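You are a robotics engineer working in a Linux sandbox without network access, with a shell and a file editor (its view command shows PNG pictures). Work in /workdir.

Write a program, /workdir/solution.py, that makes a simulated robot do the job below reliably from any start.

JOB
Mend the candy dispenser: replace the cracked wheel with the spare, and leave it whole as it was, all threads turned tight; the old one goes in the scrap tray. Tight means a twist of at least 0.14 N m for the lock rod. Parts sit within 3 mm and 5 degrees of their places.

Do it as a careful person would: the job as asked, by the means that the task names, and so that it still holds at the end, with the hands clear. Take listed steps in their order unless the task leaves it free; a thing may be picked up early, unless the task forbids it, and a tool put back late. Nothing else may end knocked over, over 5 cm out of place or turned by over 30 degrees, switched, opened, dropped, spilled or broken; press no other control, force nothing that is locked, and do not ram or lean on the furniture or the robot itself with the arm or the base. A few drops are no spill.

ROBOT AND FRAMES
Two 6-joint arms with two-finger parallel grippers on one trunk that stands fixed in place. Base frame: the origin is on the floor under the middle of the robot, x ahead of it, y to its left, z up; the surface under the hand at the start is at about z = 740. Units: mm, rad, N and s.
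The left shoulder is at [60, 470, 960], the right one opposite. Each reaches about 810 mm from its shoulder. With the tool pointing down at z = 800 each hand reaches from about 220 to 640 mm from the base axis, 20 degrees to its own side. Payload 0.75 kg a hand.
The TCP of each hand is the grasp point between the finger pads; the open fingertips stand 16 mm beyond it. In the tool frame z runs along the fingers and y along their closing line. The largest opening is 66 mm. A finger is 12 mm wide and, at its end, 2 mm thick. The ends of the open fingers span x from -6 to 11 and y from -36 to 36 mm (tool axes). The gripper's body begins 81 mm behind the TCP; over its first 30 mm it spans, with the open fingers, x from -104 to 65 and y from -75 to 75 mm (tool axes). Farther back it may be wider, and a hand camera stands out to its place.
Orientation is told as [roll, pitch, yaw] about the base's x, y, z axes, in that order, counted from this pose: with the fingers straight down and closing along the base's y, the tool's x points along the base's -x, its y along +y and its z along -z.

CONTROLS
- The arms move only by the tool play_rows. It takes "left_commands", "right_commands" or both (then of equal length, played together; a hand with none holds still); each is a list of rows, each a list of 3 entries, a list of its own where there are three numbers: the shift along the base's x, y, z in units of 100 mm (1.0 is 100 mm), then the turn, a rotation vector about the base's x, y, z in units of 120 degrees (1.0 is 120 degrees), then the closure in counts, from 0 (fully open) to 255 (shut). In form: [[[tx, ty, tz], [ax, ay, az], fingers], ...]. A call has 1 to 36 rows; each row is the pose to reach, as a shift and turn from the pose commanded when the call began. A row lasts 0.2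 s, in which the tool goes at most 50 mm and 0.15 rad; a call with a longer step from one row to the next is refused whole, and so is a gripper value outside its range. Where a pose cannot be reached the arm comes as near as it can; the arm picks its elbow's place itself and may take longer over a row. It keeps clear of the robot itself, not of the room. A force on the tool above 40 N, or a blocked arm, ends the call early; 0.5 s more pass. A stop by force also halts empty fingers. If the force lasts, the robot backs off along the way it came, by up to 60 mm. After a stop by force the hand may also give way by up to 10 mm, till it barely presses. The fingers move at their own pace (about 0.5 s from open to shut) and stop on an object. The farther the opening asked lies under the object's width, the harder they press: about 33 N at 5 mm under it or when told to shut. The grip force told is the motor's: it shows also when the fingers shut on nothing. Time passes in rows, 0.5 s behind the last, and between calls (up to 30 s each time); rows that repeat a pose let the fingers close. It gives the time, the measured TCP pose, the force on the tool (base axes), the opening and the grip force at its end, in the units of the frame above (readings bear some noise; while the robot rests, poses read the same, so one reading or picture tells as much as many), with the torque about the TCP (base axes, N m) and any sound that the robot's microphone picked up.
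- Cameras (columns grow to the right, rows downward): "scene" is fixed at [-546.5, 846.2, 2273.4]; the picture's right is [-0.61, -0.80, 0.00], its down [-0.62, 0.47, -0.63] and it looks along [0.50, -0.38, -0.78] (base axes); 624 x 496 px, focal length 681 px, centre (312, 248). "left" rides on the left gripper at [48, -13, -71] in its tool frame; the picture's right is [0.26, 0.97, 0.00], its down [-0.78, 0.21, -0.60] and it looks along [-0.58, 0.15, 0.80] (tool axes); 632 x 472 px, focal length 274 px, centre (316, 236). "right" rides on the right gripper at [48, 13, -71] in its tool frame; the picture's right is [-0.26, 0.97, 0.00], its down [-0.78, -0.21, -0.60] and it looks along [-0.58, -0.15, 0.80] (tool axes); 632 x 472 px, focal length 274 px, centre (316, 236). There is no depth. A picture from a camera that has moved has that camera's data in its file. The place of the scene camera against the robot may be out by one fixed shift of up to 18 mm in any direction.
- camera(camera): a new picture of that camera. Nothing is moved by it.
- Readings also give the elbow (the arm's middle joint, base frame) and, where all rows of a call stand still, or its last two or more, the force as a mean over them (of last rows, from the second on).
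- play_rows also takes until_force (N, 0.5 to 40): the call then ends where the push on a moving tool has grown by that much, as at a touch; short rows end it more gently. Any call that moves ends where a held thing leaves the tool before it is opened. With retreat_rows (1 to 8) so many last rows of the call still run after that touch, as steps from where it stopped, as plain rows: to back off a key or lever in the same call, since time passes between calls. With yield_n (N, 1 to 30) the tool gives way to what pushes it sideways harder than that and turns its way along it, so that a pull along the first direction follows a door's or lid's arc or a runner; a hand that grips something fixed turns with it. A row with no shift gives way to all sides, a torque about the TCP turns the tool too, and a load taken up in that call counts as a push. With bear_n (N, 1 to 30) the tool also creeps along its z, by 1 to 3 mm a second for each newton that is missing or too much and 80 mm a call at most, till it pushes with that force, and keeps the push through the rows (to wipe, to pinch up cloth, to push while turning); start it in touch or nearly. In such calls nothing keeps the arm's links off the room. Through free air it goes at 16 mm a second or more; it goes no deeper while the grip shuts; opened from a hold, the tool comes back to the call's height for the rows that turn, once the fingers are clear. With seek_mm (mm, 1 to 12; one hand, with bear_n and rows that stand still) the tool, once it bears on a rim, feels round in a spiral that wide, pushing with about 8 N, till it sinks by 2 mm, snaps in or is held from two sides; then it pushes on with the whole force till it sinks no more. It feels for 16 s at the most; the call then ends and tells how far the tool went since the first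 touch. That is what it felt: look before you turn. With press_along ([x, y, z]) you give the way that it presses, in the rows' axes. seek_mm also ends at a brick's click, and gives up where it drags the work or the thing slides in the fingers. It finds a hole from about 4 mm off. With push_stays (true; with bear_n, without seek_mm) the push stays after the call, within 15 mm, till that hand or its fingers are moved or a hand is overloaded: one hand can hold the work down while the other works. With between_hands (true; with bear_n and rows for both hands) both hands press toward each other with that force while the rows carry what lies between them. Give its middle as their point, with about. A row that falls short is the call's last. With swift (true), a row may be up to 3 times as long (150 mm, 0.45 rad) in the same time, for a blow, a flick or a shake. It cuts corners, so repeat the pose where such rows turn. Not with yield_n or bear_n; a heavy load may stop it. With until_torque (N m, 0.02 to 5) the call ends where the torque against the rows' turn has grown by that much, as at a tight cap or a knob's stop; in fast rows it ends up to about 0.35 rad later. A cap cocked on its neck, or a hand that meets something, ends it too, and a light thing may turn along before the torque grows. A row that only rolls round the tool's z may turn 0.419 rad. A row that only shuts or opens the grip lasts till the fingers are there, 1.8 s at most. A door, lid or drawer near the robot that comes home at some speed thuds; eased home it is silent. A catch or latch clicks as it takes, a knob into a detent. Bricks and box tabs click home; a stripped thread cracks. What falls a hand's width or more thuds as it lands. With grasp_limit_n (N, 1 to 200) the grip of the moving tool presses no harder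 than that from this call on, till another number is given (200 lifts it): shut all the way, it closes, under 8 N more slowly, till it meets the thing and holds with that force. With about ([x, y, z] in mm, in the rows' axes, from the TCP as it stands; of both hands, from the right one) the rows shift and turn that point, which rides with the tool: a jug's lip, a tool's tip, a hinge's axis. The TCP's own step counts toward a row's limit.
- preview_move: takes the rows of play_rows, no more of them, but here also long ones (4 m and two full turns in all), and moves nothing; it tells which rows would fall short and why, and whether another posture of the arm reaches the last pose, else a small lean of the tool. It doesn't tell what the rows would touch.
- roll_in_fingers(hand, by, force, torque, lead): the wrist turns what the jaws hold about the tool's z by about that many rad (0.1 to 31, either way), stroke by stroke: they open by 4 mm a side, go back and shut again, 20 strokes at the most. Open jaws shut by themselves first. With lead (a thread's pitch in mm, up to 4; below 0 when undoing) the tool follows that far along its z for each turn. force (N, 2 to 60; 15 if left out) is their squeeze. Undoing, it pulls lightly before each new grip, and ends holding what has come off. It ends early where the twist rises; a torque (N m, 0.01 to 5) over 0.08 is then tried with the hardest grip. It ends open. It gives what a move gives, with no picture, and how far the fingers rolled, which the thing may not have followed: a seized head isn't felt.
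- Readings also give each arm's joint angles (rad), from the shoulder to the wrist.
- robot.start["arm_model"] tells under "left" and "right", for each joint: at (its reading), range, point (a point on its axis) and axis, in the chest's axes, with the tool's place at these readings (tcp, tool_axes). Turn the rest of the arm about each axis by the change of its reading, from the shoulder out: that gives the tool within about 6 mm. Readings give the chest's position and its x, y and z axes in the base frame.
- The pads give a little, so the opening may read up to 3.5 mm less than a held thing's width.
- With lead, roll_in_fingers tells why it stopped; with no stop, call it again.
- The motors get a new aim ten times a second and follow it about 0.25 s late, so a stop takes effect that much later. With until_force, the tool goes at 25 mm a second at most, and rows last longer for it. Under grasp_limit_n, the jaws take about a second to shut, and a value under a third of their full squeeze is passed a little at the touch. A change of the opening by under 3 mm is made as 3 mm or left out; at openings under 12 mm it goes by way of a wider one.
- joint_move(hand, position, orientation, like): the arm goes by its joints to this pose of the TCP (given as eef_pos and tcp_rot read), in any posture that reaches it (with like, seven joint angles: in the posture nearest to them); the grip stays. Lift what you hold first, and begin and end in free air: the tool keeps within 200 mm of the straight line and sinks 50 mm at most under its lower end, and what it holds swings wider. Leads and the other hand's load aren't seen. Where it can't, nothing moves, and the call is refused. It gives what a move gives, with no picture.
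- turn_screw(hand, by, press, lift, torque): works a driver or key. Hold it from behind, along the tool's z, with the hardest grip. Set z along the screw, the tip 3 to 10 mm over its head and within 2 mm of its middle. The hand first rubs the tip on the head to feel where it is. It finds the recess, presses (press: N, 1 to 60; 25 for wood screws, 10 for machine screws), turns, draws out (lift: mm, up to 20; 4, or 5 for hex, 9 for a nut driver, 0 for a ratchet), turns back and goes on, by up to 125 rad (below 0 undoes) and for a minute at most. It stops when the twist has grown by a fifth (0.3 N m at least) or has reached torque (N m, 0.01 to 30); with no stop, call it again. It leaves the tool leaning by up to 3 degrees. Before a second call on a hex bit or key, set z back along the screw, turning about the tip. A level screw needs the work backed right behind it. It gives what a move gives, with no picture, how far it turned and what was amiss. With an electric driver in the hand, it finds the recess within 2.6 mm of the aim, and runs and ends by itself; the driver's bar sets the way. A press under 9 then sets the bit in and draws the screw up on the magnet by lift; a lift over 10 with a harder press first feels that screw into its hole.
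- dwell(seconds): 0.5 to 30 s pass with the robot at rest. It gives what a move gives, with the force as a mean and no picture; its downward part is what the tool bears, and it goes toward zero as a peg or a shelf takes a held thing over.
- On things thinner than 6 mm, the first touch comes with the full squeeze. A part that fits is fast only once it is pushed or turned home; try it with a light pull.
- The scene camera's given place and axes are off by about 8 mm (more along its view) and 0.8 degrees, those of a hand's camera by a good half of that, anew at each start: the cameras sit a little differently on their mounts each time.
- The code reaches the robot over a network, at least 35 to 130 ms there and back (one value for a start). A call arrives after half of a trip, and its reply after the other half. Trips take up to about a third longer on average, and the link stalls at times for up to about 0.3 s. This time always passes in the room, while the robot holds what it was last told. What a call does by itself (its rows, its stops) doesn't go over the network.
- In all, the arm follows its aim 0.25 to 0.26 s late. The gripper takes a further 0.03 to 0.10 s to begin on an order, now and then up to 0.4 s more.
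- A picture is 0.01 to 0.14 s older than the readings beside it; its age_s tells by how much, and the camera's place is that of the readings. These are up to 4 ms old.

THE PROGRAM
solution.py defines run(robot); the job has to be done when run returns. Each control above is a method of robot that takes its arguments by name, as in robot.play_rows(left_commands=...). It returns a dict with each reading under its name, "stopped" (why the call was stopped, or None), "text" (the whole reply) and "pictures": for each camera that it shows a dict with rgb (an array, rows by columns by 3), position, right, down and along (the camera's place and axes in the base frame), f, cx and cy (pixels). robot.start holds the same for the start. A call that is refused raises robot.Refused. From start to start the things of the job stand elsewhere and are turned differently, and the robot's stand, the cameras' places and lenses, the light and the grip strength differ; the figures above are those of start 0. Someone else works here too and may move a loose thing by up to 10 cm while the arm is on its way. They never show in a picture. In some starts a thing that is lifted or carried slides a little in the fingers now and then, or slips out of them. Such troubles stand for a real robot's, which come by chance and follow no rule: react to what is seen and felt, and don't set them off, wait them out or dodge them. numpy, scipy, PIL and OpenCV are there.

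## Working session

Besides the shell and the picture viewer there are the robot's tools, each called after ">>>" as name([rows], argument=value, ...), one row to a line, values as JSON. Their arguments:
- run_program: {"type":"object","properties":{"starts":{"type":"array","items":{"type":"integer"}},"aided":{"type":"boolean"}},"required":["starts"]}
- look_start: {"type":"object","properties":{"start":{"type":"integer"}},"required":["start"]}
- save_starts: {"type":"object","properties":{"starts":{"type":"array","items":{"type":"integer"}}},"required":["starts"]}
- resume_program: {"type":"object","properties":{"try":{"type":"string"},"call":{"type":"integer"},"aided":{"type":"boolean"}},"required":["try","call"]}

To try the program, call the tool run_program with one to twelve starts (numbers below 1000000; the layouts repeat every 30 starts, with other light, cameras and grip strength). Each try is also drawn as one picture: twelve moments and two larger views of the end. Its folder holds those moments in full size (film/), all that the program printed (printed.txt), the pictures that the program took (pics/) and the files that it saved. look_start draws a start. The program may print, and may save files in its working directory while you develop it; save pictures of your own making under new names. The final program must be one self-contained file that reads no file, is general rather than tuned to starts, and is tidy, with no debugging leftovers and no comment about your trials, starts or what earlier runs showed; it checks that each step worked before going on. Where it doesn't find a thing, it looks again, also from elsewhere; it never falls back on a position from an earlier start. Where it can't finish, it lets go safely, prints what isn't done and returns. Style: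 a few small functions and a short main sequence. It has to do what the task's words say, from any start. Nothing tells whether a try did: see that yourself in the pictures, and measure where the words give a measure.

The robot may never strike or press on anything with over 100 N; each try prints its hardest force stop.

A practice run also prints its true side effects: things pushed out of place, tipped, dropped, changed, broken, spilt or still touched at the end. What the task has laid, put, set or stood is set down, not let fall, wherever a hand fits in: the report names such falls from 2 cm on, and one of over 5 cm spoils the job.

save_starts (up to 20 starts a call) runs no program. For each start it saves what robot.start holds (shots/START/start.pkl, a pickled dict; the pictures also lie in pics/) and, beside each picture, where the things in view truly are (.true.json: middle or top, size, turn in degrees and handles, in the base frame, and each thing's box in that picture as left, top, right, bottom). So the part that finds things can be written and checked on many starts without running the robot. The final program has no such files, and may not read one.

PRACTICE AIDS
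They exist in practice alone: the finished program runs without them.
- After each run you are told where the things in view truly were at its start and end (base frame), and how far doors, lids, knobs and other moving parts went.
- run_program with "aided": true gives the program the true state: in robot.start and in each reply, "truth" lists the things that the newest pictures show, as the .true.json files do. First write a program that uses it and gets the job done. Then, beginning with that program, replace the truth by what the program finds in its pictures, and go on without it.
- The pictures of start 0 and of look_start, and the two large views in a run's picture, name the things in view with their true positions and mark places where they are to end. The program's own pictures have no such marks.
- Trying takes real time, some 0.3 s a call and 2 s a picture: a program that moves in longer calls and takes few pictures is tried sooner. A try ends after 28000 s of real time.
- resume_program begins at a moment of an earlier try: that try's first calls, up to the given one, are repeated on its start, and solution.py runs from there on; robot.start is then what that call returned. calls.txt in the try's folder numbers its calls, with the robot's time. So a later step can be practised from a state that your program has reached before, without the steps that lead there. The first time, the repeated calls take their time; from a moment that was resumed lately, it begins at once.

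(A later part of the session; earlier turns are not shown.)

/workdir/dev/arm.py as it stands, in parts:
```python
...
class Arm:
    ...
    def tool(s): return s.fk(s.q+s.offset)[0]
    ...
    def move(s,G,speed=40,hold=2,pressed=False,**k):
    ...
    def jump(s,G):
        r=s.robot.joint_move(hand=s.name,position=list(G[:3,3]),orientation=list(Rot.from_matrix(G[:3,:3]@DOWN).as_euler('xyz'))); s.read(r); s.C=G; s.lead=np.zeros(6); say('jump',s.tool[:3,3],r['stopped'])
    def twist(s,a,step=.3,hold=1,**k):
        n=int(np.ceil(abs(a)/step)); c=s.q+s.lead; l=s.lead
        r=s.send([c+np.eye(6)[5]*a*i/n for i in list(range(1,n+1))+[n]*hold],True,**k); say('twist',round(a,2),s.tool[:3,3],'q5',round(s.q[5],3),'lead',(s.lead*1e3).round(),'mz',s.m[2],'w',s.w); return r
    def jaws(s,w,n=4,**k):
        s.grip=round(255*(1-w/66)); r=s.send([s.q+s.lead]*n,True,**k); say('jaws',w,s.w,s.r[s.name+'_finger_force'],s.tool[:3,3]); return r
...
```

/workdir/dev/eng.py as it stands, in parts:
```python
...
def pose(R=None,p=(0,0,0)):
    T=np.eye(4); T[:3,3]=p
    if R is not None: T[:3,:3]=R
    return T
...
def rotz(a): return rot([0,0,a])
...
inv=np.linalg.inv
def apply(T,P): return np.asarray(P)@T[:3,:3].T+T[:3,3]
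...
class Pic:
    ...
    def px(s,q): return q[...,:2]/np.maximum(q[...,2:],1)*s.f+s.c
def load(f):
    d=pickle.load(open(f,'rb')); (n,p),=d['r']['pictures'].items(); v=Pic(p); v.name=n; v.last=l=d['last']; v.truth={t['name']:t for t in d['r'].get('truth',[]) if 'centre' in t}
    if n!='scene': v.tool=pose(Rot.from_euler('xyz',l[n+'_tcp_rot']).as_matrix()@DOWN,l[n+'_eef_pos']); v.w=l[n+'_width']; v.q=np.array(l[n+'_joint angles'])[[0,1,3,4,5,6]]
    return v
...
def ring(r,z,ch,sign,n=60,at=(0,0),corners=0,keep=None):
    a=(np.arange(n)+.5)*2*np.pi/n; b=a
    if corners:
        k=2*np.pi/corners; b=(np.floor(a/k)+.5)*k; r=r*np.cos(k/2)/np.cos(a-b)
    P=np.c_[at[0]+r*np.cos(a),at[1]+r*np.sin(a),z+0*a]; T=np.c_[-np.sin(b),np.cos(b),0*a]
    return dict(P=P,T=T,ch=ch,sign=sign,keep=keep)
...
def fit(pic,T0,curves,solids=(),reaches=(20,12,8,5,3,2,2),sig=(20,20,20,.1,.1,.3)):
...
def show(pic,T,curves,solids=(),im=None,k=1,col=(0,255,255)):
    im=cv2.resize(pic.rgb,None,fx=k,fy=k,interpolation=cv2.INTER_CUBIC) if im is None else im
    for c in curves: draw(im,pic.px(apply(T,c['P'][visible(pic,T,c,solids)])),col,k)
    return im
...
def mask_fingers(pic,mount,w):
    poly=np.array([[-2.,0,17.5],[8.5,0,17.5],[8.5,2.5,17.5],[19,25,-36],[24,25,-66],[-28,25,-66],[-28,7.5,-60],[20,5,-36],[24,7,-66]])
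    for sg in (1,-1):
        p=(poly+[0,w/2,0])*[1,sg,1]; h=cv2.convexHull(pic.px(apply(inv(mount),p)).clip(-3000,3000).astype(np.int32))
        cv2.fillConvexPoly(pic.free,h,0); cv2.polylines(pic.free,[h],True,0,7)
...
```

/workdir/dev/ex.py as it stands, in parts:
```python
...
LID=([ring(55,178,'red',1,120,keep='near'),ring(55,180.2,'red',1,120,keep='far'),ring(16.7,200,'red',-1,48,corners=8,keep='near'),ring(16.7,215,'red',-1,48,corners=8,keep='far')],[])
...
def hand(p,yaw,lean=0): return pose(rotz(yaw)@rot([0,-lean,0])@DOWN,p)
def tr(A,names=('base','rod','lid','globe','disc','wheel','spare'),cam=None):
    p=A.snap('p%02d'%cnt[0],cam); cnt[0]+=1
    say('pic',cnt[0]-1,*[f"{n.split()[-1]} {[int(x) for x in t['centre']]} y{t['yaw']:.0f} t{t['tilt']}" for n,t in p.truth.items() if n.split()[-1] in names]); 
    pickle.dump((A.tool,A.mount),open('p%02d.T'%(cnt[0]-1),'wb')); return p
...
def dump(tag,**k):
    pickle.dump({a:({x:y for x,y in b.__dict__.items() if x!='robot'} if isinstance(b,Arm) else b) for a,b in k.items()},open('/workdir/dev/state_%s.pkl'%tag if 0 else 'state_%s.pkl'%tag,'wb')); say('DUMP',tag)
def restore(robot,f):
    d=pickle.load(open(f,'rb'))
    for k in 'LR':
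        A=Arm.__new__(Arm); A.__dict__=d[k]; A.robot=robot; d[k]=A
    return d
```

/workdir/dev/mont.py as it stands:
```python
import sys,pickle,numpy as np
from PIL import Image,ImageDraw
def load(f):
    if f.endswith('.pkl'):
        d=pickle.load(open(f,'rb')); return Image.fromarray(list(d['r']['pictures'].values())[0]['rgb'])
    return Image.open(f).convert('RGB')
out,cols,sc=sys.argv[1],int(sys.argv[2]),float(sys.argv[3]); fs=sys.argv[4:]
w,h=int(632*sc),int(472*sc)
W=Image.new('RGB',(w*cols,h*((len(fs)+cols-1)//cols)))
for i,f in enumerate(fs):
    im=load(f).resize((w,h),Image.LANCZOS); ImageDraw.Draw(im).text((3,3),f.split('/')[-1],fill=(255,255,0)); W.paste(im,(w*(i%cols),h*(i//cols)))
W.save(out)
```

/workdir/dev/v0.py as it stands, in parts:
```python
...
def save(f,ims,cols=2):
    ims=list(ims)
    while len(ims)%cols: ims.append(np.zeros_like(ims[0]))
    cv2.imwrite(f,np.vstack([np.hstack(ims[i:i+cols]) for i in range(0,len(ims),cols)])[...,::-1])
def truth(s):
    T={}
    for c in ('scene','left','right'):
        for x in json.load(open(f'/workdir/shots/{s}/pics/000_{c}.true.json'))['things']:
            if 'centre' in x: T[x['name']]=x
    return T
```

```bash
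cd /workdir && cat runs/012*/log.txt
```

```text
jaws 0 30.6 32.8 [292.56 210.16 962.  ]
twist 0.06 [292.56 210.16 961.99] q5 -1.617 lead [-2. 18.  3.  2. -0. 26.] mz -0.32 w 30.6
twist 0.06 [292.66 210.16 961.99] q5 -1.557 lead [-2. 18.  4.  2. -1. 26.] mz -0.31 w 30.6
twist 3.02 [293.16 210.65 962.38] q5 1.484 lead [-0. 19.  3.  3. -1.  7.] mz -0.08 w 30.6
clock: 26.1
left_eef_pos: [300.4, 204.2, 962.4]
left_tcp_rot: [-0.054, -0.017, 0.639]
left_ft_force: [1.4, -1.5, 16.3]
left_wrist_torque: [0.63, 0.32, -0.08]
left_width: 30.6
left_finger_force: 32.8
left_joint angles: [0.843, 0.014, 0.0, 1.887, -0.014, 1.185, 1.485]
left_elbow: [101.9, 421.9, 1259.0]
right_eef_pos: [331.4, -329.4, 1041.2]
right_tcp_rot: [-0.014, 0.029, 0.001]
right_ft_force: [10.9, 5.8, 3.7]
right_wrist_torque: [-0.21, 0.3, -0.01]
right_width: 65.9
right_finger_force: 0.0
right_joint angles: [0.478, -0.152, 0.0, 1.806, 0.002, 1.52, 0.475]
right_elbow: [72.1, -464.0, 1265.9]
left joints allow a turn about the tool's z of: [4.538, -1.571]
chest position: [-0.2, -0.2, 960.1]
chest axes: [[1.0, 0.0, 0.0002], [0.0, 1.0, 0.0], [-0.0002, 0.0, 1.0]]
jaws 44 44.5 0.1 [292.96 209.45 960.34]
pic 0 base [297, 203, 802] y-29 t0 globe [302, 212, 876] y-29 t0 lid [302, 212, 926] y-29 t0 rod [302, 212, 908] y150 t0
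twist -3.14 [292.96 209.85 959.58] q5 -1.642 lead [-1. 14. -0.  0.  8. -8.] mz 0.05 w 44.5
DUMP b0
jaws 0 30.6 33.2 [292.95 210.04 959.58]
twist 0.06 [293.06 210.05 959.59] q5 -1.605 lead [-1. 15. -0.  1.  7. 14.] mz -0.07 w 30.6
twist 0.06 [293.05 210.05 959.59] q5 -1.545 lead [-0. 14. -0.  1.  6. 14.] mz -0.07 w 30.6
twist 3.02 [293.26 210.65 959.98] q5 1.483 lead [-0. 16. -1.  3.  6.  8.] mz -0.05 w 30.6
jaws 44 44.5 0.1 [292.56 209.85 960.08]
pic 1 base [297, 203, 802] y-29 t0 globe [302, 212, 876] y-29 t0 lid [302, 212, 926] y-29 t0 rod [302, 212, 909] y-30 t0
twist -3.14 [292.76 210.36 959.69] q5 -1.646 lead [-1. 16. -2.  2.  7. -4.] mz 0.02 w 44.5
DUMP b1
jaws 0 30.6 33.7 [292.86 210.65 959.39]
twist 0.06 [292.96 210.75 959.39] q5 -1.6 lead [-0. 16. -3.  3.  8.  9.] mz -0.05 w 30.6
twist 0.06 [293.05 210.64 959.39] q5 -1.544 lead [ 1. 15. -2.  1.  7. 13.] mz -0.14 w 30.6
twist 3.02 [292.96 210.65 959.58] q5 1.484 lead [-0. 17. -3.  2.  8.  7.] mz -0.05 w 30.6
jaws 44 44.5 0.0 [293.06 210.75 959.58]
pic 2 base [297, 203, 802] y-29 t0 globe [302, 212, 876] y-29 t0 lid [302, 212, 926] y-29 t0 rod [302, 212, 909] y150 t0
twist -3.14 [292.73 210.52 959.39] q5 -1.656 lead [ 2. 16. -3. -3.  9.  5.] mz 0.01 w 44.5
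DUMP b2
jaws 0 30.6 33.5 [292.73 210.52 959.39]
twist 0.06 [292.75 210.44 959.37] q5 -1.597 lead [ 0. 17. -4. -0. 10.  6.] mz -0.08 w 30.6
twist 0.06 [292.74 210.53 959.28] q5 -1.536 lead [ 1. 17. -4. -1. 10.  5.] mz -0.04 w 30.6
twist 3.02 [292.97 210.86 959.67] q5 1.483 lead [-1. 17. -4.  4.  8.  8.] mz -0.08 w 30.6
jaws 44 44.5 0.0 [292.97 210.76 959.67]
pic 3 base [297, 203, 802] y-29 t0 globe [302, 212, 876] y-29 t0 lid [302, 212, 926] y-29 t0 rod [302, 212, 910] y-31 t0
twist -3.14 [292.65 210.54 959.68] q5 -1.647 lead [ 0. 17. -3.  0.  8. -3.] mz 0.0 w 44.5
DUMP b3
jaws 0 30.6 33.2 [292.65 210.54 959.68]
twist 0.06 [292.83 210.62 959.67] q5 -1.604 lead [ 2. 18. -4. -3.  9. 14.] mz -0.09 w 30.6
twist 0.06 [292.74 210.53 959.68] q5 -1.534 lead [ 1. 17. -4. -1.  9.  3.] mz -0.01 w 30.6
twist 3.02 [293.06 210.75 960.08] q5 1.485 lead [ 0. 17. -2.  2.  7.  6.] mz -0.06 w 30.6
jaws 44 43.5 0.2 [293.55 210.44 960.04]
pic 4 base [297, 203, 802] y-29 t0 globe [302, 212, 876] y-29 t0 lid [302, 212, 926] y-29 t0 rod [302, 212, 910] y149 t0
twist -3.14 [292.73 210.72 959.37] q5 -1.653 lead [ 2. 18. -5. -3. 11.  2.] mz 0.0 w 43.5
DUMP b4
jaws 0 30.6 33.0 [292.73 210.72 959.37]
twist 0.06 [292.75 210.64 959.37] q5 -1.595 lead [ 1. 17. -5. -0. 10.  4.] mz 0.0 w 30.6
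twist 0.06 [292.74 210.63 959.38] q5 -1.54 lead [ 1. 17. -4. -1. 10.  9.] mz -0.05 w 30.6
twist 3.02 [292.47 210.56 959.68] q5 1.487 lead [-2. 18. -4.  2.  8.  4.] mz -0.1 w 30.6
jaws 44 43.5 0.0 [292.57 210.66 959.68]
pic 5 base [297, 203, 802] y-29 t0 globe [302, 212, 876] y-29 t0 lid [302, 212, 926] y-29 t0 rod [302, 212, 911] y-31 t0
twist -3.14 [292.25 210.34 959.49] q5 -1.647 lead [-1. 17. -4. -1.  8. -4.] mz 0.01 w 43.5
DUMP b5
jaws 0 30.6 33.2 [292.44 210.33 959.59]
twist 0.06 [292.45 210.34 959.49] q5 -1.597 lead [-0. 16. -3. -1.  8.  6.] mz -0.05 w 30.6
twist 0.06 [292.46 210.26 959.57] q5 -1.536 lead [-1. 17. -4.  1.  9.  5.] mz 0.0 w 30.6
twist 3.02 [293.05 210.64 959.98] q5 1.478 lead [ 1. 17. -2.  1.  7. 13.] mz -0.08 w 30.6
jaws 44 44.5 0.2 [293.25 210.84 959.88]
pic 6 base [297, 203, 802] y-29 t0 globe [302, 212, 876] y-29 t0 lid [302, 212, 926] y-29 t0 rod [302, 212, 911] y149 t0
twist -3.14 [292.94 210.53 959.59] q5 -1.652 lead [ 1. 16. -2. -1.  8.  1.] mz -0.01 w 44.5
DUMP b6
jaws 0 30.6 33.0 [292.94 210.53 959.59]
twist 0.06 [292.94 210.54 959.59] q5 -1.597 lead [ 1. 16. -2. -0.  7.  6.] mz -0.08 w 30.6
twist 0.06 [293.04 210.63 959.6 ] q5 -1.539 lead [ 2. 16. -2. -1.  7.  9.] mz -0.07 w 30.6
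twist 3.02 [292.65 210.44 959.88] q5 1.475 lead [ 0. 17. -3. -1.  7. 15.] mz -0.09 w 30.6
jaws 44 43.5 0.1 [292.75 210.94 959.5 ]
pic 7 base [297, 203, 802] y-29 t0 globe [302, 212, 876] y-29 t0 lid [302, 212, 926] y-29 t0 rod [302, 212, 912] y-31 t0
twist -3.14 [292.84 211.03 959.5 ] q5 -1.644 lead [ 1. 16. -3.  0.  6. -6.] mz 0.03 w 43.5
DUMP b7
jaws 0 30.6 33.5 [292.96 210.85 959.48]
twist 0.06 [293.05 210.94 959.49] q5 -1.608 lead [ 1. 16. -3.  1.  8. 17.] mz -0.07 w 30.6
twist 0.06 [293.05 210.94 959.47] q5 -1.543 lead [ 1. 17. -4.  1. 10. 12.] mz -0.06 w 30.6
twist 3.02 [292.07 210.47 959.78] q5 1.484 lead [-3. 18. -5.  2.  8.  7.] mz -0.09 w 30.6
jaws 44 43.5 0.0 [292.18 210.58 959.79]
pic 8 base [297, 203, 802] y-29 t0 globe [302, 212, 876] y-29 t0 lid [302, 212, 926] y-29 t0 rod [302, 212, 912] y148 t0
twist -3.14 [291.96 210.35 959.79] q5 -1.649 lead [-1. 18. -4. -1.  8. -1.] mz -0.02 w 43.5
DUMP b8
```

```bash
cd /workdir && cat > solution.py <<'E'
import sys; sys.path.insert(0,'/workdir/dev')
from ex import *
def run(robot):
    d=restore(robot,'/workdir/runs/012_start0/state_b8.pkl'); L,R,W,y=d['L'],d['R'],d['W'],d['y']
    L.move(hand(apply(W,[0,0,224]),y),speed=8)
    for i in range(7):
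        L.jaws(0,3); r=L.twist(np.pi); 
        L.jaws(44,3); tr(L,('base','rod','lid','globe')); L.twist(-np.pi,.4)
        dump('b%d'%i,L=L,R=R,W=W,y=y)
E
```

```text
(no output)
```

>>> resume_program(try="012_start0", call=63, aided=true)

```text
start 0: the program ran to its end; ended at 155 s after 36 calls; force stops 0; side effects: none; picture: runs/013_start0/film.png
truly, at the start (base frame, mm): candy dispenser base middle [297.0, 203.0, 802.0], turned -29.0 degrees; spare middle [267.0, -77.0, 751.0], turned 164.0 degrees; brush disc middle [302.0, 212.0, 843.0], turned -29.0 degrees; candy dispenser globe middle [302.0, 212.0, 876.0], turned -29.0 degrees; candy dispenser lid middle [302.0, 212.0, 926.0], turned -29.0 degrees; lock rod middle [302.0, 212.0, 908.0], turned -29.0 degrees; cracked wheel middle [302.0, 212.0, 821.0], turned -29.0 degrees; scrap tray top [462.0, -177.0, 744.0], turned -106.0 degrees; leaflet middle [561.0, 453.0, 873.0], turned -74.0 degrees; scrap tray middle [462.0, -177.0, 753.0], turned -106.0 degrees
truly, at the end (base frame, mm): candy dispenser base middle [299.0, 200.0, 802.0], turned -25.0 degrees; spare middle [267.0, -77.0, 751.0], turned 164.0 degrees; brush disc middle [303.0, 210.0, 843.0], turned -25.0 degrees; candy dispenser globe middle [304.0, 211.0, 876.0], turned -25.0 degrees; candy dispenser lid middle [303.0, 211.0, 926.0], turned -25.0 degrees; lock rod middle [303.0, 210.0, 913.0], turned -36.0 degrees; scrap tray top [462.0, -177.0, 744.0], turned -106.0 degrees; scrap tray middle [462.0, -177.0, 753.0], turned -106.0 degrees; leaflet middle [561.0, 453.0, 873.0], turned -74.0 degrees
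```

```bash
cd /workdir && cat runs/013*/log.txt; tail -3 runs/013*/calls.txt
```

```text
left move [292.92 210.62 964.09] miss [-0.48  0.71 -0.72 -0.13 -0.33 -0.24] qerr [ 0.7 -2.6  5.7 -1.9 -4.3  1.3] f [ 0.  -0.2 -8.1] w 43.5 [15.3  5.5]
jaws 0 30.6 32.9 [292.45 211.04 963.58]
twist 3.14 [292.25 210.54 964.13] q5 1.477 lead [ -3. -15.  -5.  -2.   5.  14.] mz -0.08 w 30.6
jaws 44 44.5 0.1 [292.64 210.93 965.3 ]
pic 0 base [297, 203, 802] y-29 t0 globe [302, 212, 876] y-29 t0 lid [302, 212, 926] y-29 t0 rod [302, 212, 912] y-31 t0
twist -3.14 [292.82 211.32 966.22] q5 -1.649 lead [  1. -11.  -3.  -3.   0.  -2.] mz 0.04 w 44.5
DUMP b0
jaws 0 30.6 32.6 [293.02 211.11 966.42]
twist 3.14 [292.24 209.83 966.79] q5 1.476 lead [ -3. -11.  -1.  -5.   1.  15.] mz -0.08 w 30.6
jaws 44 44.5 0.1 [293.41 210.9  966.77]
pic 1 base [298, 202, 802] y-28 t0 globe [303, 211, 876] y-28 t0 lid [303, 211, 926] y-28 t0 rod [303, 211, 912] y149 t0
twist -3.14 [293.62 211.82 966.62] q5 -1.645 lead [  1. -11.  -1.   1.  -1.  -6.] mz 0.05 w 44.5
DUMP b1
jaws 0 30.6 33.0 [293.61 211.31 966.9 ]
twist 3.14 [291.95 209.24 967.35] q5 1.48 lead [-4. -9. -2. -5.  4. 11.] mz -0.06 w 30.6
jaws 44 44.5 0.1 [293.62 210.51 967.45]
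pic 2 base [298, 201, 802] y-27 t0 globe [303, 211, 876] y-27 t0 lid [303, 210, 926] y-27 t0 rod [303, 210, 913] y-30 t0
twist -3.14 [293.61 211.5  967.17] q5 -1.651 lead [ 3. -9. -3. -3.  2.  1.] mz 0.01 w 44.5
DUMP b2
jaws 0 30.6 32.5 [293.6  210.89 967.46]
twist 3.14 [291.75 208.24 967.93] q5 1.481 lead [-5. -8. -0. -8.  4. 10.] mz -0.01 w 30.6
jaws 44 44.5 0.1 [293.24 209.53 967.63]
pic 3 base [299, 200, 802] y-26 t0 globe [303, 211, 876] y-26 t0 lid [303, 211, 926] y-26 t0 rod [303, 210, 913] y150 t0
twist -3.14 [294.21 210.79 967.73] q5 -1.652 lead [ 3. -8. -1. -3.  4.  1.] mz 0.0 w 44.5
DUMP b3
jaws 0 30.6 33.1 [294.01 210.39 967.94]
twist 3.14 [293.51 210.6  968.25] q5 1.485 lead [ 1. -8.  0. -4.  1.  6.] mz -0.03 w 30.6
jaws 44 44.5 0.1 [293.71 210.4  968.23]
pic 4 base [299, 200, 802] y-25 t0 globe [304, 211, 876] y-25 t0 lid [304, 211, 926] y-25 t0 rod [303, 210, 913] y-33 t0
twist -3.14 [294.01 210.8  968.33] q5 -1.651 lead [ 2. -7. -0. -2.  3.  1.] mz 0.04 w 44.5
DUMP b4
jaws 0 30.8 32.5 [294.01 210.8  968.34]
twist 3.14 [293.7  210.89 968.35] q5 1.481 lead [ 2. -8.  0. -5.  0.  9.] mz -0.04 w 30.8
jaws 44 43.7 0.0 [294.42 211.61 968.34]
pic 5 base [299, 200, 802] y-25 t0 globe [304, 211, 876] y-25 t0 lid [303, 211, 926] y-25 t0 rod [303, 210, 913] y143 t0
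twist -3.14 [293.91 211.2  968.35] q5 -1.652 lead [ 2. -7.  0. -2.  1.  1.] mz 0.03 w 43.7
DUMP b5
jaws 0 31.2 32.5 [293.91 211.2  968.35]
twist 3.14 [293.21 210.4  968.46] q5 1.485 lead [ 1. -8.  1. -5. -0.  6.] mz 0.0 w 31.2
jaws 44 44.1 0.0 [293.93 211.32 968.44]
pic 6 base [299, 200, 802] y-25 t0 globe [304, 211, 876] y-25 t0 lid [303, 211, 926] y-25 t0 rod [303, 210, 913] y-36 t0
twist -3.14 [293.91 211.3  968.45] q5 -1.651 lead [ 3. -7. -0. -2.  0.  0.] mz 0.02 w 44.1
DUMP b6
97 152.5 s play_rows
98 152.5 s camera
99 155.0 s play_rows
```

```bash
cd /workdir && python dev/mont.py dev/m.png 2 1 runs/011_start0/p00.pkl runs/011_start0/p02.pkl runs/012_start0/p03.pkl runs/013_start0/p06.pkl; ls runs/004_start0 runs/005_start0
```

```text
runs/004_start0:
a0.pkl
b0.pkl
b1.pkl
b2.pkl
b3.pkl
b4.pkl
b5.pkl
b6.pkl
b7.pkl
b8.pkl
c0.pkl
c1.pkl
c2.pkl
c3.pkl
c_closed.pkl
c_half.pkl
calls.txt
film
film.png
pics
printed.txt
s.pkl
solution.py

runs/005_start0:
calls.txt
film
film.png
l00.pkl
l01.pkl
l02.pkl
l03.pkl
l04.pkl
l05.pkl
l06.pkl
l07.pkl
l08.pkl
l09.pkl
l10.pkl
l11.pkl
l12.pkl
l13.pkl
l14.pkl
l15.pkl
l16.pkl
l17.pkl
l18.pkl
l19.pkl
l20.pkl
l21.pkl
l22.pkl
log.pkl
pics
printed.txt
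r23.pkl
r24.pkl
r25.pkl
r26.pkl
r27.pkl
r28.pkl
r29.pkl
r30.pkl
r31.pkl
r32.pkl
r33.pkl
r34.pkl
r35.pkl
r36.pkl
r37.pkl
r38.pkl
r39.pkl
r40.pkl
r41.pkl
r42.pkl
r43.pkl
r44.pkl
r45.pkl
solution.py
```

View /workdir/dev/m.png

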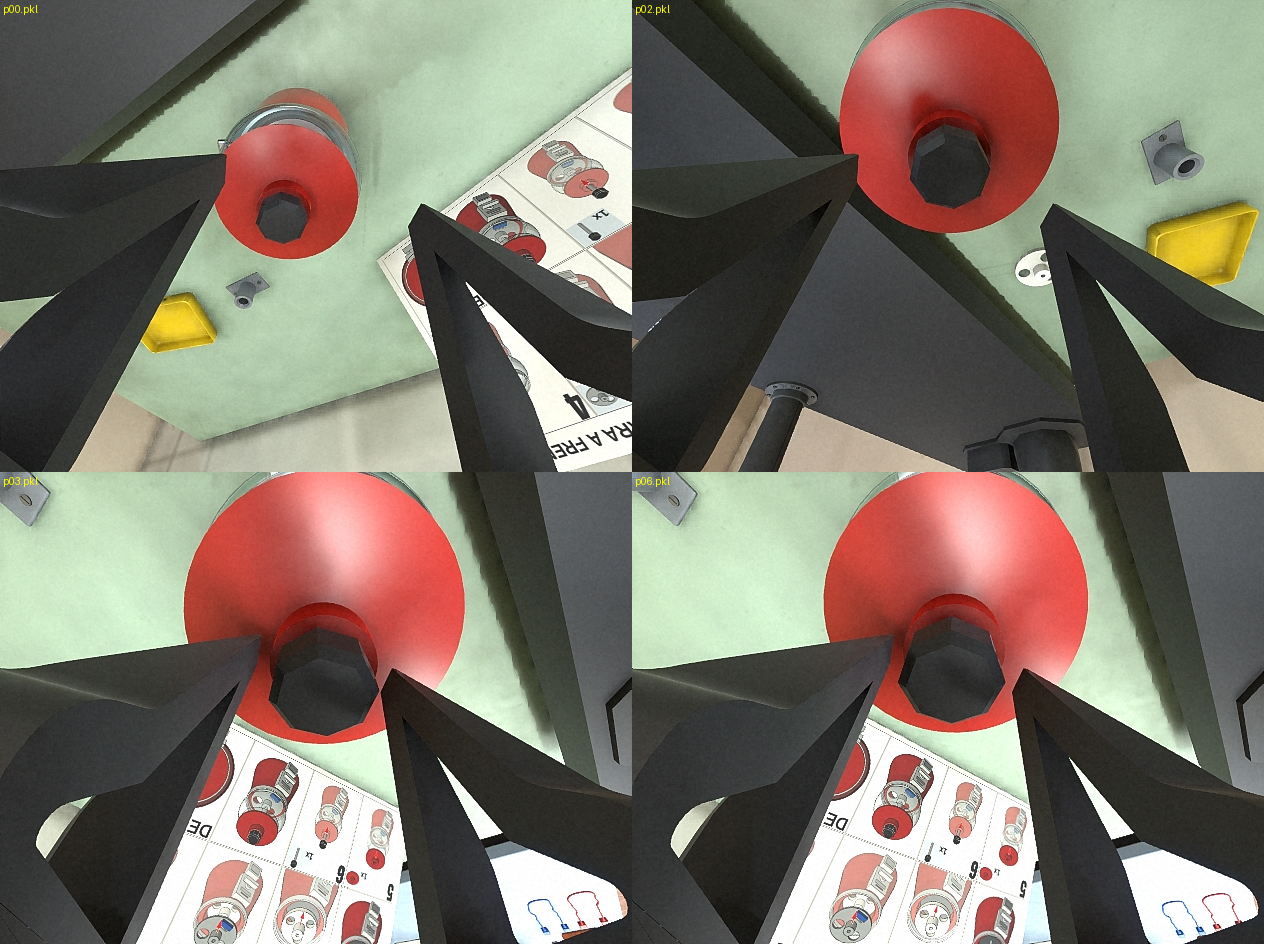

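```bash
cd /workdir/dev && cat > t10.py <<'E'
from ex import *
import glob
fs=['../runs/011_start0/p0%d'%i for i in (0,1,2,3)]+['../runs/012_start0/p00']
pics=[];Ts=[]
for f in fs:
    p=load(f+'.pkl'); tool,mount=pickle.load(open(f+'.T','rb')); mask_fingers(p,mount,p.w)
    W=pose(rotz(np.radians(-31)),[292.5,210.5,740]); T=inv(tool@mount)@W
    T,_=fit(p,T,LID[0][:2],[],(35,25,15,8),sig=(20,20,20,.01,.01,.01)); T,i=fit(p,T,*LID,(12,8,5,3,2,2)); pics.append(p);Ts.append(T); print(i['share'])
# radial profile along near side
ims=[]
for p,T in zip(pics[1:],Ts[1:]):
    k=4; im=cv2.resize((255*(p.rgb/255.)**.7).astype(np.uint8),None,fx=k,fy=k,interpolation=cv2.INTER_CUBIC)
    show(p,T,[ring(18,200,'lum',0,40)],[],im,k); show(p,T,[ring(18,188,'lum',0,40)],[],im,k,(0,255,0))
    u=(p.px(apply(T,[0,0,200]))*k).astype(int); ims.append(im[u[1]-300:u[1]+300,u[0]-300:u[0]+300])
save('m.png',ims,2)
E
python t10.py
```

```text
1.0
1.0
0.99375
0.96875
0.9022556390977443
```

View /workdir/dev/m.png

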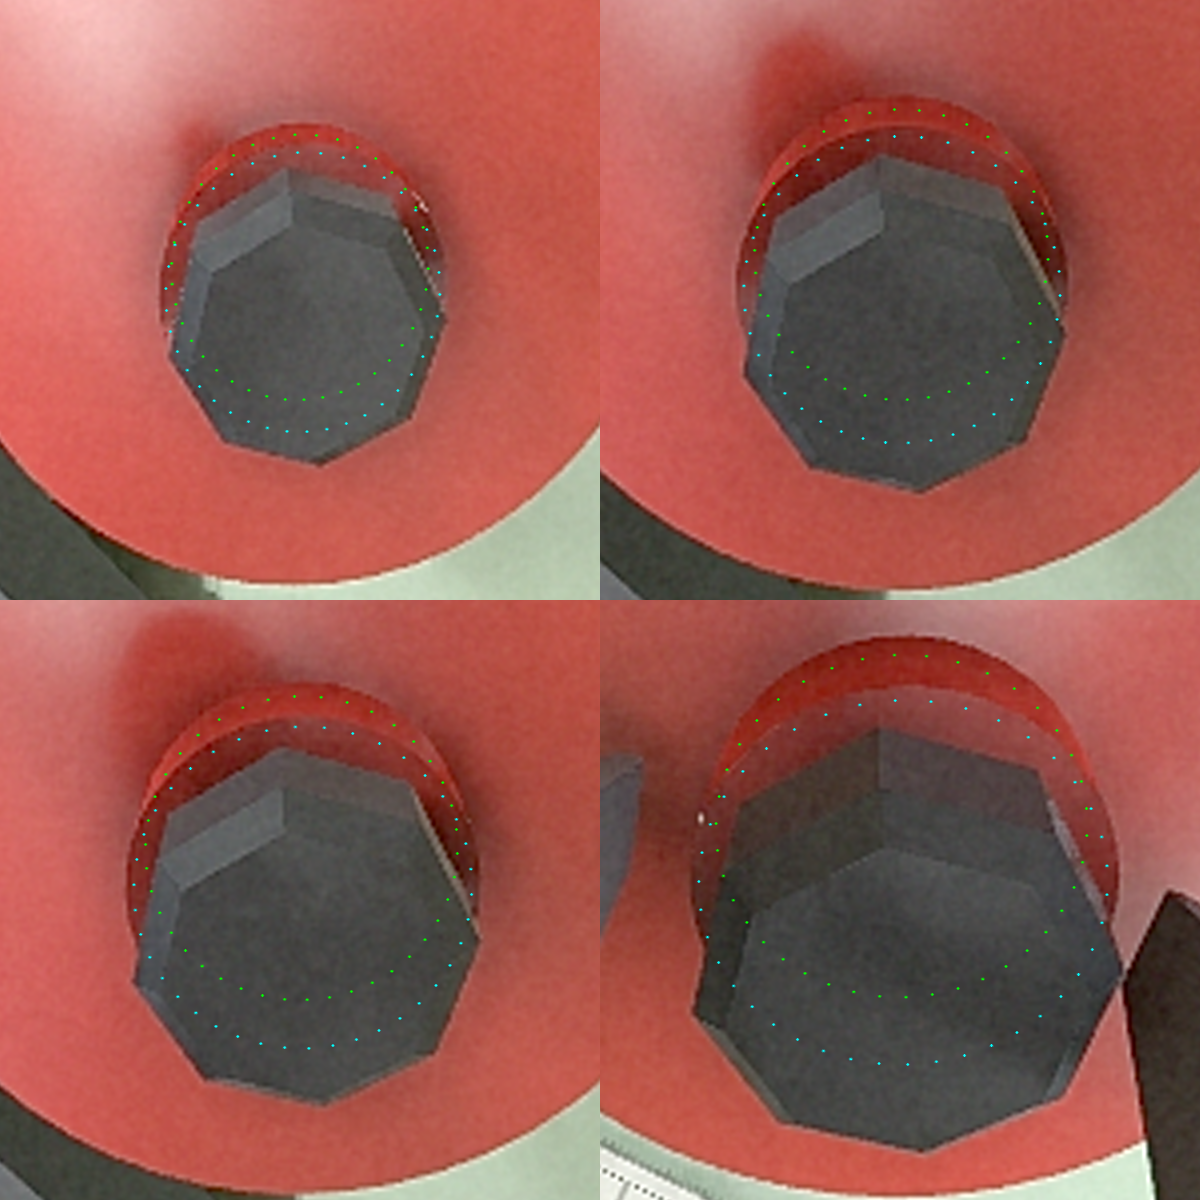

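```bash
cd /workdir
cat > solution.py <<'E'
import sys; sys.path.insert(0,'/workdir/dev')
from ex import *
def run(robot):
    d=restore(robot,'/workdir/runs/012_start0/state_b8.pkl'); L,R,W,y=d['L'],d['R'],d['W'],d['y']
    R.jump(hand([300,20,900],1.45,.8))
    N=('base','rod','lid','globe')
    for i in range(2):
        L.jaws(0,3); r=L.twist(np.pi); 
        L.jaws(44,3); tr(L,N); L.twist(-np.pi if i==0 else -np.pi/2,.4)
    y+=np.pi/2
    L.jaws(52); tr(R,N)
    L.move(hand(apply(W,[0,0,207]),y),speed=8); tr(L,N)
    dump('a',L=L,R=R,W=W,y=y)
    L.jaws(0); tr(R,N); tr(L,N)
    for z in (215,240,310):
        L.move(hand(apply(W,[0,0,z]),y),speed=10); tr(R,N); tr(L,N)
    dump('b',L=L,R=R,W=W,y=y)
E
```

```text
(no output)
```

>>> resume_program(try="012_start0", call=63, aided=true)

```text
start 0: the program ran to its end; ended at 125 s after 27 calls; force stops 0; side effects: none; picture: runs/014_start0/film.png
truly, at the start (base frame, mm): candy dispenser base middle [297.0, 203.0, 802.0], turned -29.0 degrees; spare middle [267.0, -77.0, 751.0], turned 164.0 degrees; brush disc middle [302.0, 212.0, 843.0], turned -29.0 degrees; candy dispenser globe middle [302.0, 212.0, 876.0], turned -29.0 degrees; candy dispenser lid middle [302.0, 212.0, 926.0], turned -29.0 degrees; lock rod middle [302.0, 212.0, 908.0], turned -29.0 degrees; cracked wheel middle [302.0, 212.0, 821.0], turned -29.0 degrees; scrap tray top [462.0, -177.0, 744.0], turned -106.0 degrees; leaflet middle [561.0, 453.0, 873.0], turned -74.0 degrees; scrap tray middle [462.0, -177.0, 753.0], turned -106.0 degrees
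truly, at the end (base frame, mm): candy dispenser base middle [292.0, 213.0, 802.0], turned -33.0 degrees; spare middle [267.0, -77.0, 751.0], turned 164.0 degrees; brush disc middle [298.0, 222.0, 843.0], turned -39.0 degrees; candy dispenser globe middle [298.0, 222.0, 876.0], turned -34.0 degrees; candy dispenser lid middle [297.0, 222.0, 926.0], turned -37.0 degrees; lock rod middle [298.0, 221.0, 912.0], turned 151.0 degrees; scrap tray middle [462.0, -177.0, 753.0], turned -106.0 degrees; leaflet middle [561.0, 453.0, 873.0], turned -74.0 degrees
```

```bash
cd /workdir && cat runs/014*/log.txt; tail -1 runs/014*/calls.txt; python dev/mont.py dev/m.png 3 .8 runs/014*/p0{2,4,5,8}.pkl runs/014*/p1{0,1}.pkl
```

```text
jump [299.   17.2 895.8] None
jaws 0 30.6 32.9 [292.94 210.73 959.49]
twist 3.14 [292.57 210.56 959.77] q5 1.478 lead [-2. 18. -4.  3.  8. 13.] mz -0.11 w 30.6
jaws 44 43.5 0.0 [292.87 210.66 959.77]
pic 0 base [297, 203, 802] y-29 t0 globe [302, 212, 876] y-29 t0 lid [302, 212, 926] y-29 t0 rod [302, 212, 912] y-32 t0
twist -3.14 [292.54 210.53 959.79] q5 -1.65 lead [ 1. 17. -3. -2.  7. -1.] mz -0.03 w 43.5
jaws 0 30.8 33.4 [292.54 210.43 959.79]
twist 3.14 [293.05 210.74 960.08] q5 1.479 lead [ 0. 17. -2.  2.  7. 12.] mz -0.07 w 30.6
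jaws 44 43.5 0.1 [293.15 210.84 960.08]
pic 1 base [297, 203, 802] y-29 t0 globe [302, 212, 876] y-29 t0 lid [302, 212, 926] y-29 t0 rod [302, 212, 912] y148 t0
twist -1.57 [292.74 210.43 960.07] q5 -0.081 lead [ 1. 18. -3. -2.  8.  1.] mz -0.02 w 43.5
jaws 52 51.7 0.1 [292.83 210.52 960.07]
pic 2 base [297, 203, 802] y-29 t0 globe [302, 212, 876] y-29 t0 lid [302, 212, 926] y-29 t0 rod [302, 212, 912] y148 t0
left move [292.89 210.61 947.09] miss [ 0.08 -0.57  0.14 -0.34 -0.43 -0.17] qerr [ 1.5 -0.6  0.2 -1.  -2.7  2.2] f [-0.2 -0.9  5.2] w 51.7 [16.   5.5]
pic 3 base [297, 203, 802] y-29 t0 globe [302, 212, 876] y-29 t0 lid [302, 212, 926] y-29 t0 rod [302, 212, 912] y148 t0
DUMP a
jaws 0 36.9 33.0 [292.97 210.04 947.03]
pic 4 base [297, 203, 802] y-29 t0 globe [302, 212, 876] y-29 t0 lid [302, 212, 926] y-29 t0 rod [302, 212, 912] y148 t0
pic 5 base [297, 203, 802] y-29 t0 globe [302, 212, 876] y-29 t0 lid [302, 212, 926] y-29 t0 rod [302, 212, 912] y148 t0
left move [292.91 210.62 955.09] miss [-0.75  0.42 -2.78 -0.43 -0.49 -0.23] qerr [  0.6  -0.5  10.5   0.3 -12.   -0.5] f [  0.9  -2.4 -12.3] w 36.9 [15.9  6.7]
pic 6 base [297, 203, 802] y-29 t0 globe [302, 212, 876] y-29 t0 lid [302, 213, 931] y-29 t0 rod [302, 212, 912] y148 t0
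pic 7 base [297, 203, 802] y-29 t0 globe [302, 212, 876] y-29 t0 lid [302, 213, 931] y-29 t0 rod [302, 212, 912] y148 t0
left move [292.96 210.63 980.09] miss [-2.56  2.18 -9.02  1.4   1.27 -0.05] qerr [ 1.2 18.6  9.1  0.2  5.2  0.3] f [ -2.4   0.4 -22. ] w 30.6 [15.9  6.7]
pic 8 base [294, 205, 802] y-32 t0 globe [299, 214, 876] y-32 t0 lid [300, 213, 926] y-36 t0 rod [300, 214, 912] y151 t0
pic 9 base [294, 205, 802] y-32 t0 globe [299, 214, 876] y-32 t0 lid [300, 213, 926] y-36 t0 rod [300, 214, 912] y151 t0
STOPPED stopped in row 6 (left hand): the held thing left the tool; the commanded pose is now the measured one
left move [ 293.1   210.67 1050.09] miss [  2.     1.42 -19.1   -0.5   -0.88   0.04] qerr [ -3.9  -5.5  70.3  -5.5 -81.6  -2.4] f [-0.1  1.4 -1.4] w 0.0 [15.9  6.7]
pic 10 base [292, 213, 802] y-33 t0 globe [298, 222, 876] y-34 t0 lid [297, 222, 926] y-37 t0 rod [298, 221, 912] y151 t0
pic 11 base [292, 213, 802] y-33 t0 globe [298, 222, 876] y-34 t0 lid [297, 222, 926] y-37 t0 rod [298, 221, 912] y151 t0
DUMP b
90 124.6 s camera
```

View /workdir/dev/m.png

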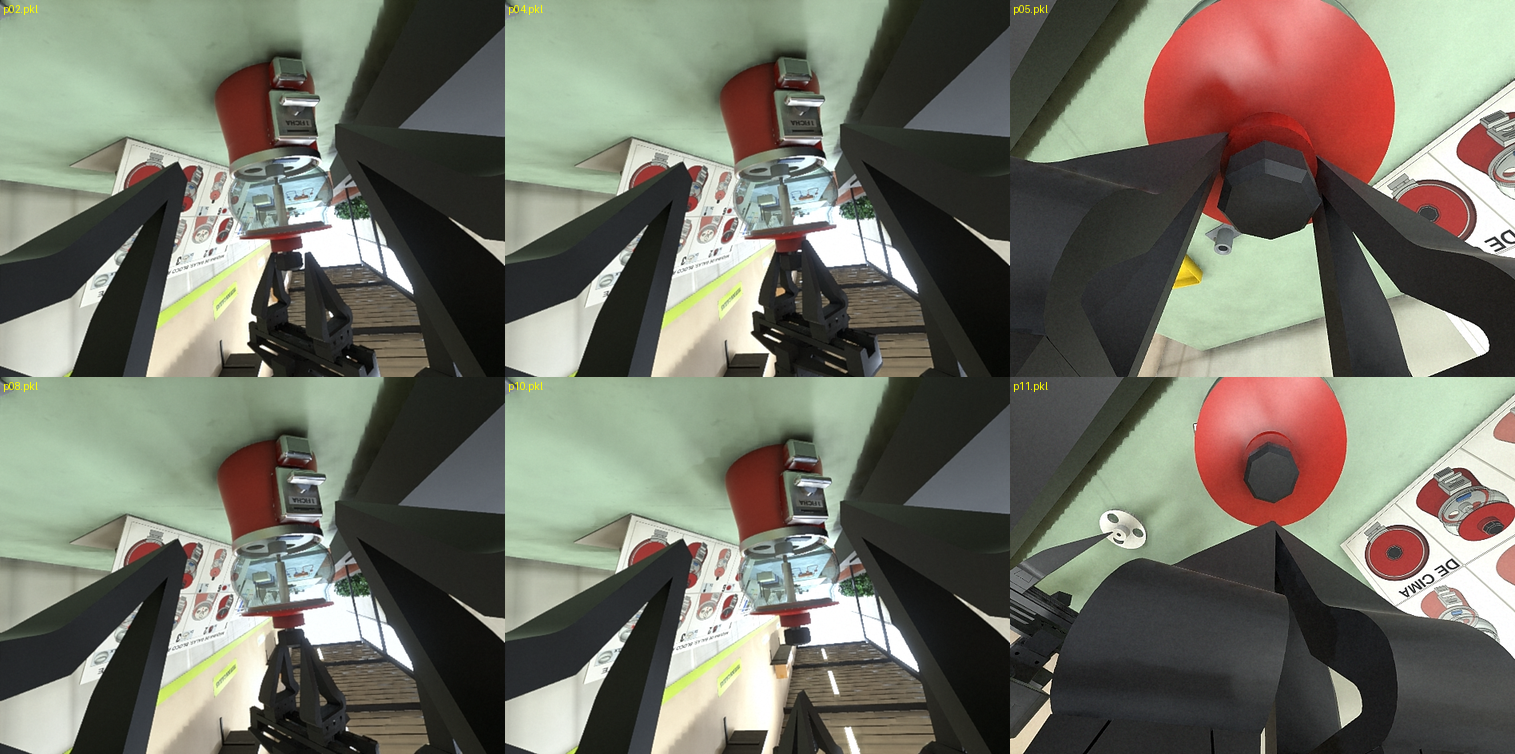

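```bash
cd /workdir/dev && cat > t11.py <<'E'
from ex import *
import glob,io,contextlib
fs=['../runs/011_start0/p03']+['../runs/012_start0/p0%d'%i for i in range(9)]+['../runs/013_start0/p0%d'%i for i in range(7)]+['../runs/014_start0/p0%d'%i for i in (0,1,3)]
for f in fs:
    p=load(f+'.pkl'); tool,mount=pickle.load(open(f+'.T','rb')); mask_fingers(p,mount,p.w)
    t=p.truth['lock rod']; 
    W=pose(rotz(np.radians(t['yaw']-2)),[292.5,210.5,740]); T=inv(tool@mount)@W
    T,i=fit(p,T,LID[0][:2],[],(15,8,4,2,2),sig=(20,20,20,.005,.005,.001))
    K,j=fit(p,T@pose(None,[0,0,t['centre'][2]-908]),LID[0][2:],[],(6,4,3,2,2),sig=(.2,.2,5,.001,.001,.1))
    X=inv(T)@K; print(f[8:],t['centre'],t['foot_top_z'],t['yaw'],X[:3,3],round(i['share'],2),round(j['share'],2),j['sd'][2].round(2))
E
python t11.py
```

```text
011_start0/p03 [302.0, 212.0, 908.0] [858.0, 958.0] -29.0 [ 0.01 -0.05 -0.48] 1.0 0.92 0.36
012_start0/p00 [302.0, 212.0, 908.0] [858.0, 958.0] 150.0 [-0.02 -0.02 -0.4 ] 1.0 0.67 0.26
012_start0/p01 [302.0, 212.0, 909.0] [859.0, 959.0] -30.0 [0.08 0.05 0.03] 1.0 0.74 0.26
012_start0/p02 [302.0, 212.0, 909.0] [859.0, 959.0] 150.0 [-0.08 -0.02  0.66] 1.0 0.64 0.26
012_start0/p03 [302.0, 212.0, 910.0] [860.0, 960.0] -31.0 [0.1  0.02 1.11] 1.0 0.68 0.26
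012_start0/p04 [302.0, 212.0, 910.0] [860.0, 960.0] 149.0 [-0.07 -0.05  1.58] 1.0 0.67 0.26
012_start0/p05 [302.0, 212.0, 911.0] [861.0, 961.0] -31.0 [ 0.1  -0.01  2.17] 1.0 0.62 0.25
012_start0/p06 [302.0, 212.0, 911.0] [861.0, 961.0] 149.0 [-0.08 -0.02  2.6 ] 1.0 0.64 0.25
012_start0/p07 [302.0, 212.0, 912.0] [862.0, 962.0] -31.0 [0.09 0.04 3.1 ] 1.0 0.7 0.25
012_start0/p08 [302.0, 212.0, 912.0] [862.0, 962.0] 148.0 [-0.07 -0.03  3.48] 1.0 0.64 0.25
013_start0/p00 [302.0, 212.0, 912.0] [862.0, 962.0] -31.0 [0.03 0.05 3.05] 1.0 0.75 0.26
013_start0/p01 [303.0, 211.0, 912.0] [862.0, 962.0] 149.0 [ 0.01 -0.07  3.4 ] 1.0 0.88 0.26
013_start0/p02 [303.0, 210.0, 913.0] [863.0, 963.0] -30.0 [ 0.03 -0.02  3.8 ] 1.0 0.88 0.26
013_start0/p03 [303.0, 210.0, 913.0] [863.0, 963.0] 150.0 [-0.14  0.05  4.03] 1.0 0.88 0.27
013_start0/p04 [303.0, 210.0, 913.0] [864.0, 963.0] -33.0 [-0.04 -0.16  4.08] 1.0 0.75 0.26
013_start0/p05 [303.0, 210.0, 913.0] [864.0, 963.0] 143.0 [-0.08  0.13  4.1 ] 1.0 0.77 0.27
013_start0/p06 [303.0, 210.0, 913.0] [864.0, 963.0] -36.0 [ 0.16 -0.07  4.15] 1.0 0.81 0.27
014_start0/p00 [302.0, 212.0, 912.0] [862.0, 962.0] -32.0 [ 0.09 -0.01  3.16] 1.0 0.62 0.24
014_start0/p01 [302.0, 212.0, 912.0] [862.0, 962.0] 148.0 [-0.09  0.01  3.66] 1.0 0.62 0.25
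014_start0/p03 [302.0, 212.0, 912.0] [862.0, 962.0] 148.0 [0.05 0.08 4.04] 0.8 0.44 0.22
```

```bash
cd /workdir
cat > solution.py <<'E'
import sys; sys.path.insert(0,'/workdir/dev')
from ex import *
def run(robot):
    d=restore(robot,'/workdir/runs/012_start0/state_b8.pkl'); L,R,W,y=d['L'],d['R'],d['W'],d['y']
    R.jump(hand([300,20,900],1.45,.8))
    N=('base','rod','lid','globe')
    L.jaws(0,3); G=L.tool; G[2,3]+=3; L.move(G,speed=8)
    r=L.twist(np.pi/2); tr(L,N); r=L.twist(np.pi/2); tr(L,N)
    G=L.tool; G[2,3]+=6; L.move(G,speed=8); tr(L,N); tr(R,N)
    L.twist(-np.pi/2); y+=np.pi/2
    dump('r',L=L,R=R,W=W,y=y)
    L.move(hand(apply(W,[0,0,221]),y),speed=8); tr(L,N)
    L.jaws(52); tr(R,N)
    L.move(hand(apply(W,[0,0,206]),y),speed=8); tr(L,N)
    dump('a',L=L,R=R,W=W,y=y)
    L.jaws(0); tr(R,N); tr(L,N)
    for z in (218,240,310):
        L.move(hand(apply(W,[0,0,z]),y),speed=10); tr(R,N); tr(L,N)
    dump('b',L=L,R=R,W=W,y=y)
E
```

```text
(no output)
```

>>> resume_program(try="012_start0", call=63, aided=true)

```text
start 0: the program ran to its end; ended at 124 s after 29 calls; force stops 0; side effects: sm rod is still touched; picture: runs/015_start0/film.png
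truly, at the start (base frame, mm): candy dispenser base middle [297.0, 203.0, 802.0], turned -29.0 degrees; spare middle [267.0, -77.0, 751.0], turned 164.0 degrees; brush disc middle [302.0, 212.0, 843.0], turned -29.0 degrees; candy dispenser globe middle [302.0, 212.0, 876.0], turned -29.0 degrees; candy dispenser lid middle [302.0, 212.0, 926.0], turned -29.0 degrees; lock rod middle [302.0, 212.0, 908.0], turned -29.0 degrees; cracked wheel middle [302.0, 212.0, 821.0], turned -29.0 degrees; scrap tray top [462.0, -177.0, 744.0], turned -106.0 degrees; leaflet middle [561.0, 453.0, 873.0], turned -74.0 degrees; scrap tray middle [462.0, -177.0, 753.0], turned -106.0 degrees
truly, at the end (base frame, mm): candy dispenser base middle [294.0, 210.0, 881.0], turned -88.0 degrees; spare middle [267.0, -77.0, 751.0], turned 164.0 degrees; brush disc middle [304.0, 212.0, 923.0], turned -88.0 degrees; candy dispenser globe middle [304.0, 212.0, 956.0], turned -91.0 degrees; candy dispenser lid middle [302.0, 214.0, 1006.0], turned -91.0 degrees; lock rod middle [301.0, 214.0, 991.0], turned -119.0 degrees; scrap tray middle [462.0, -177.0, 753.0], turned -106.0 degrees; leaflet middle [561.0, 453.0, 873.0], turned -74.0 degrees
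```

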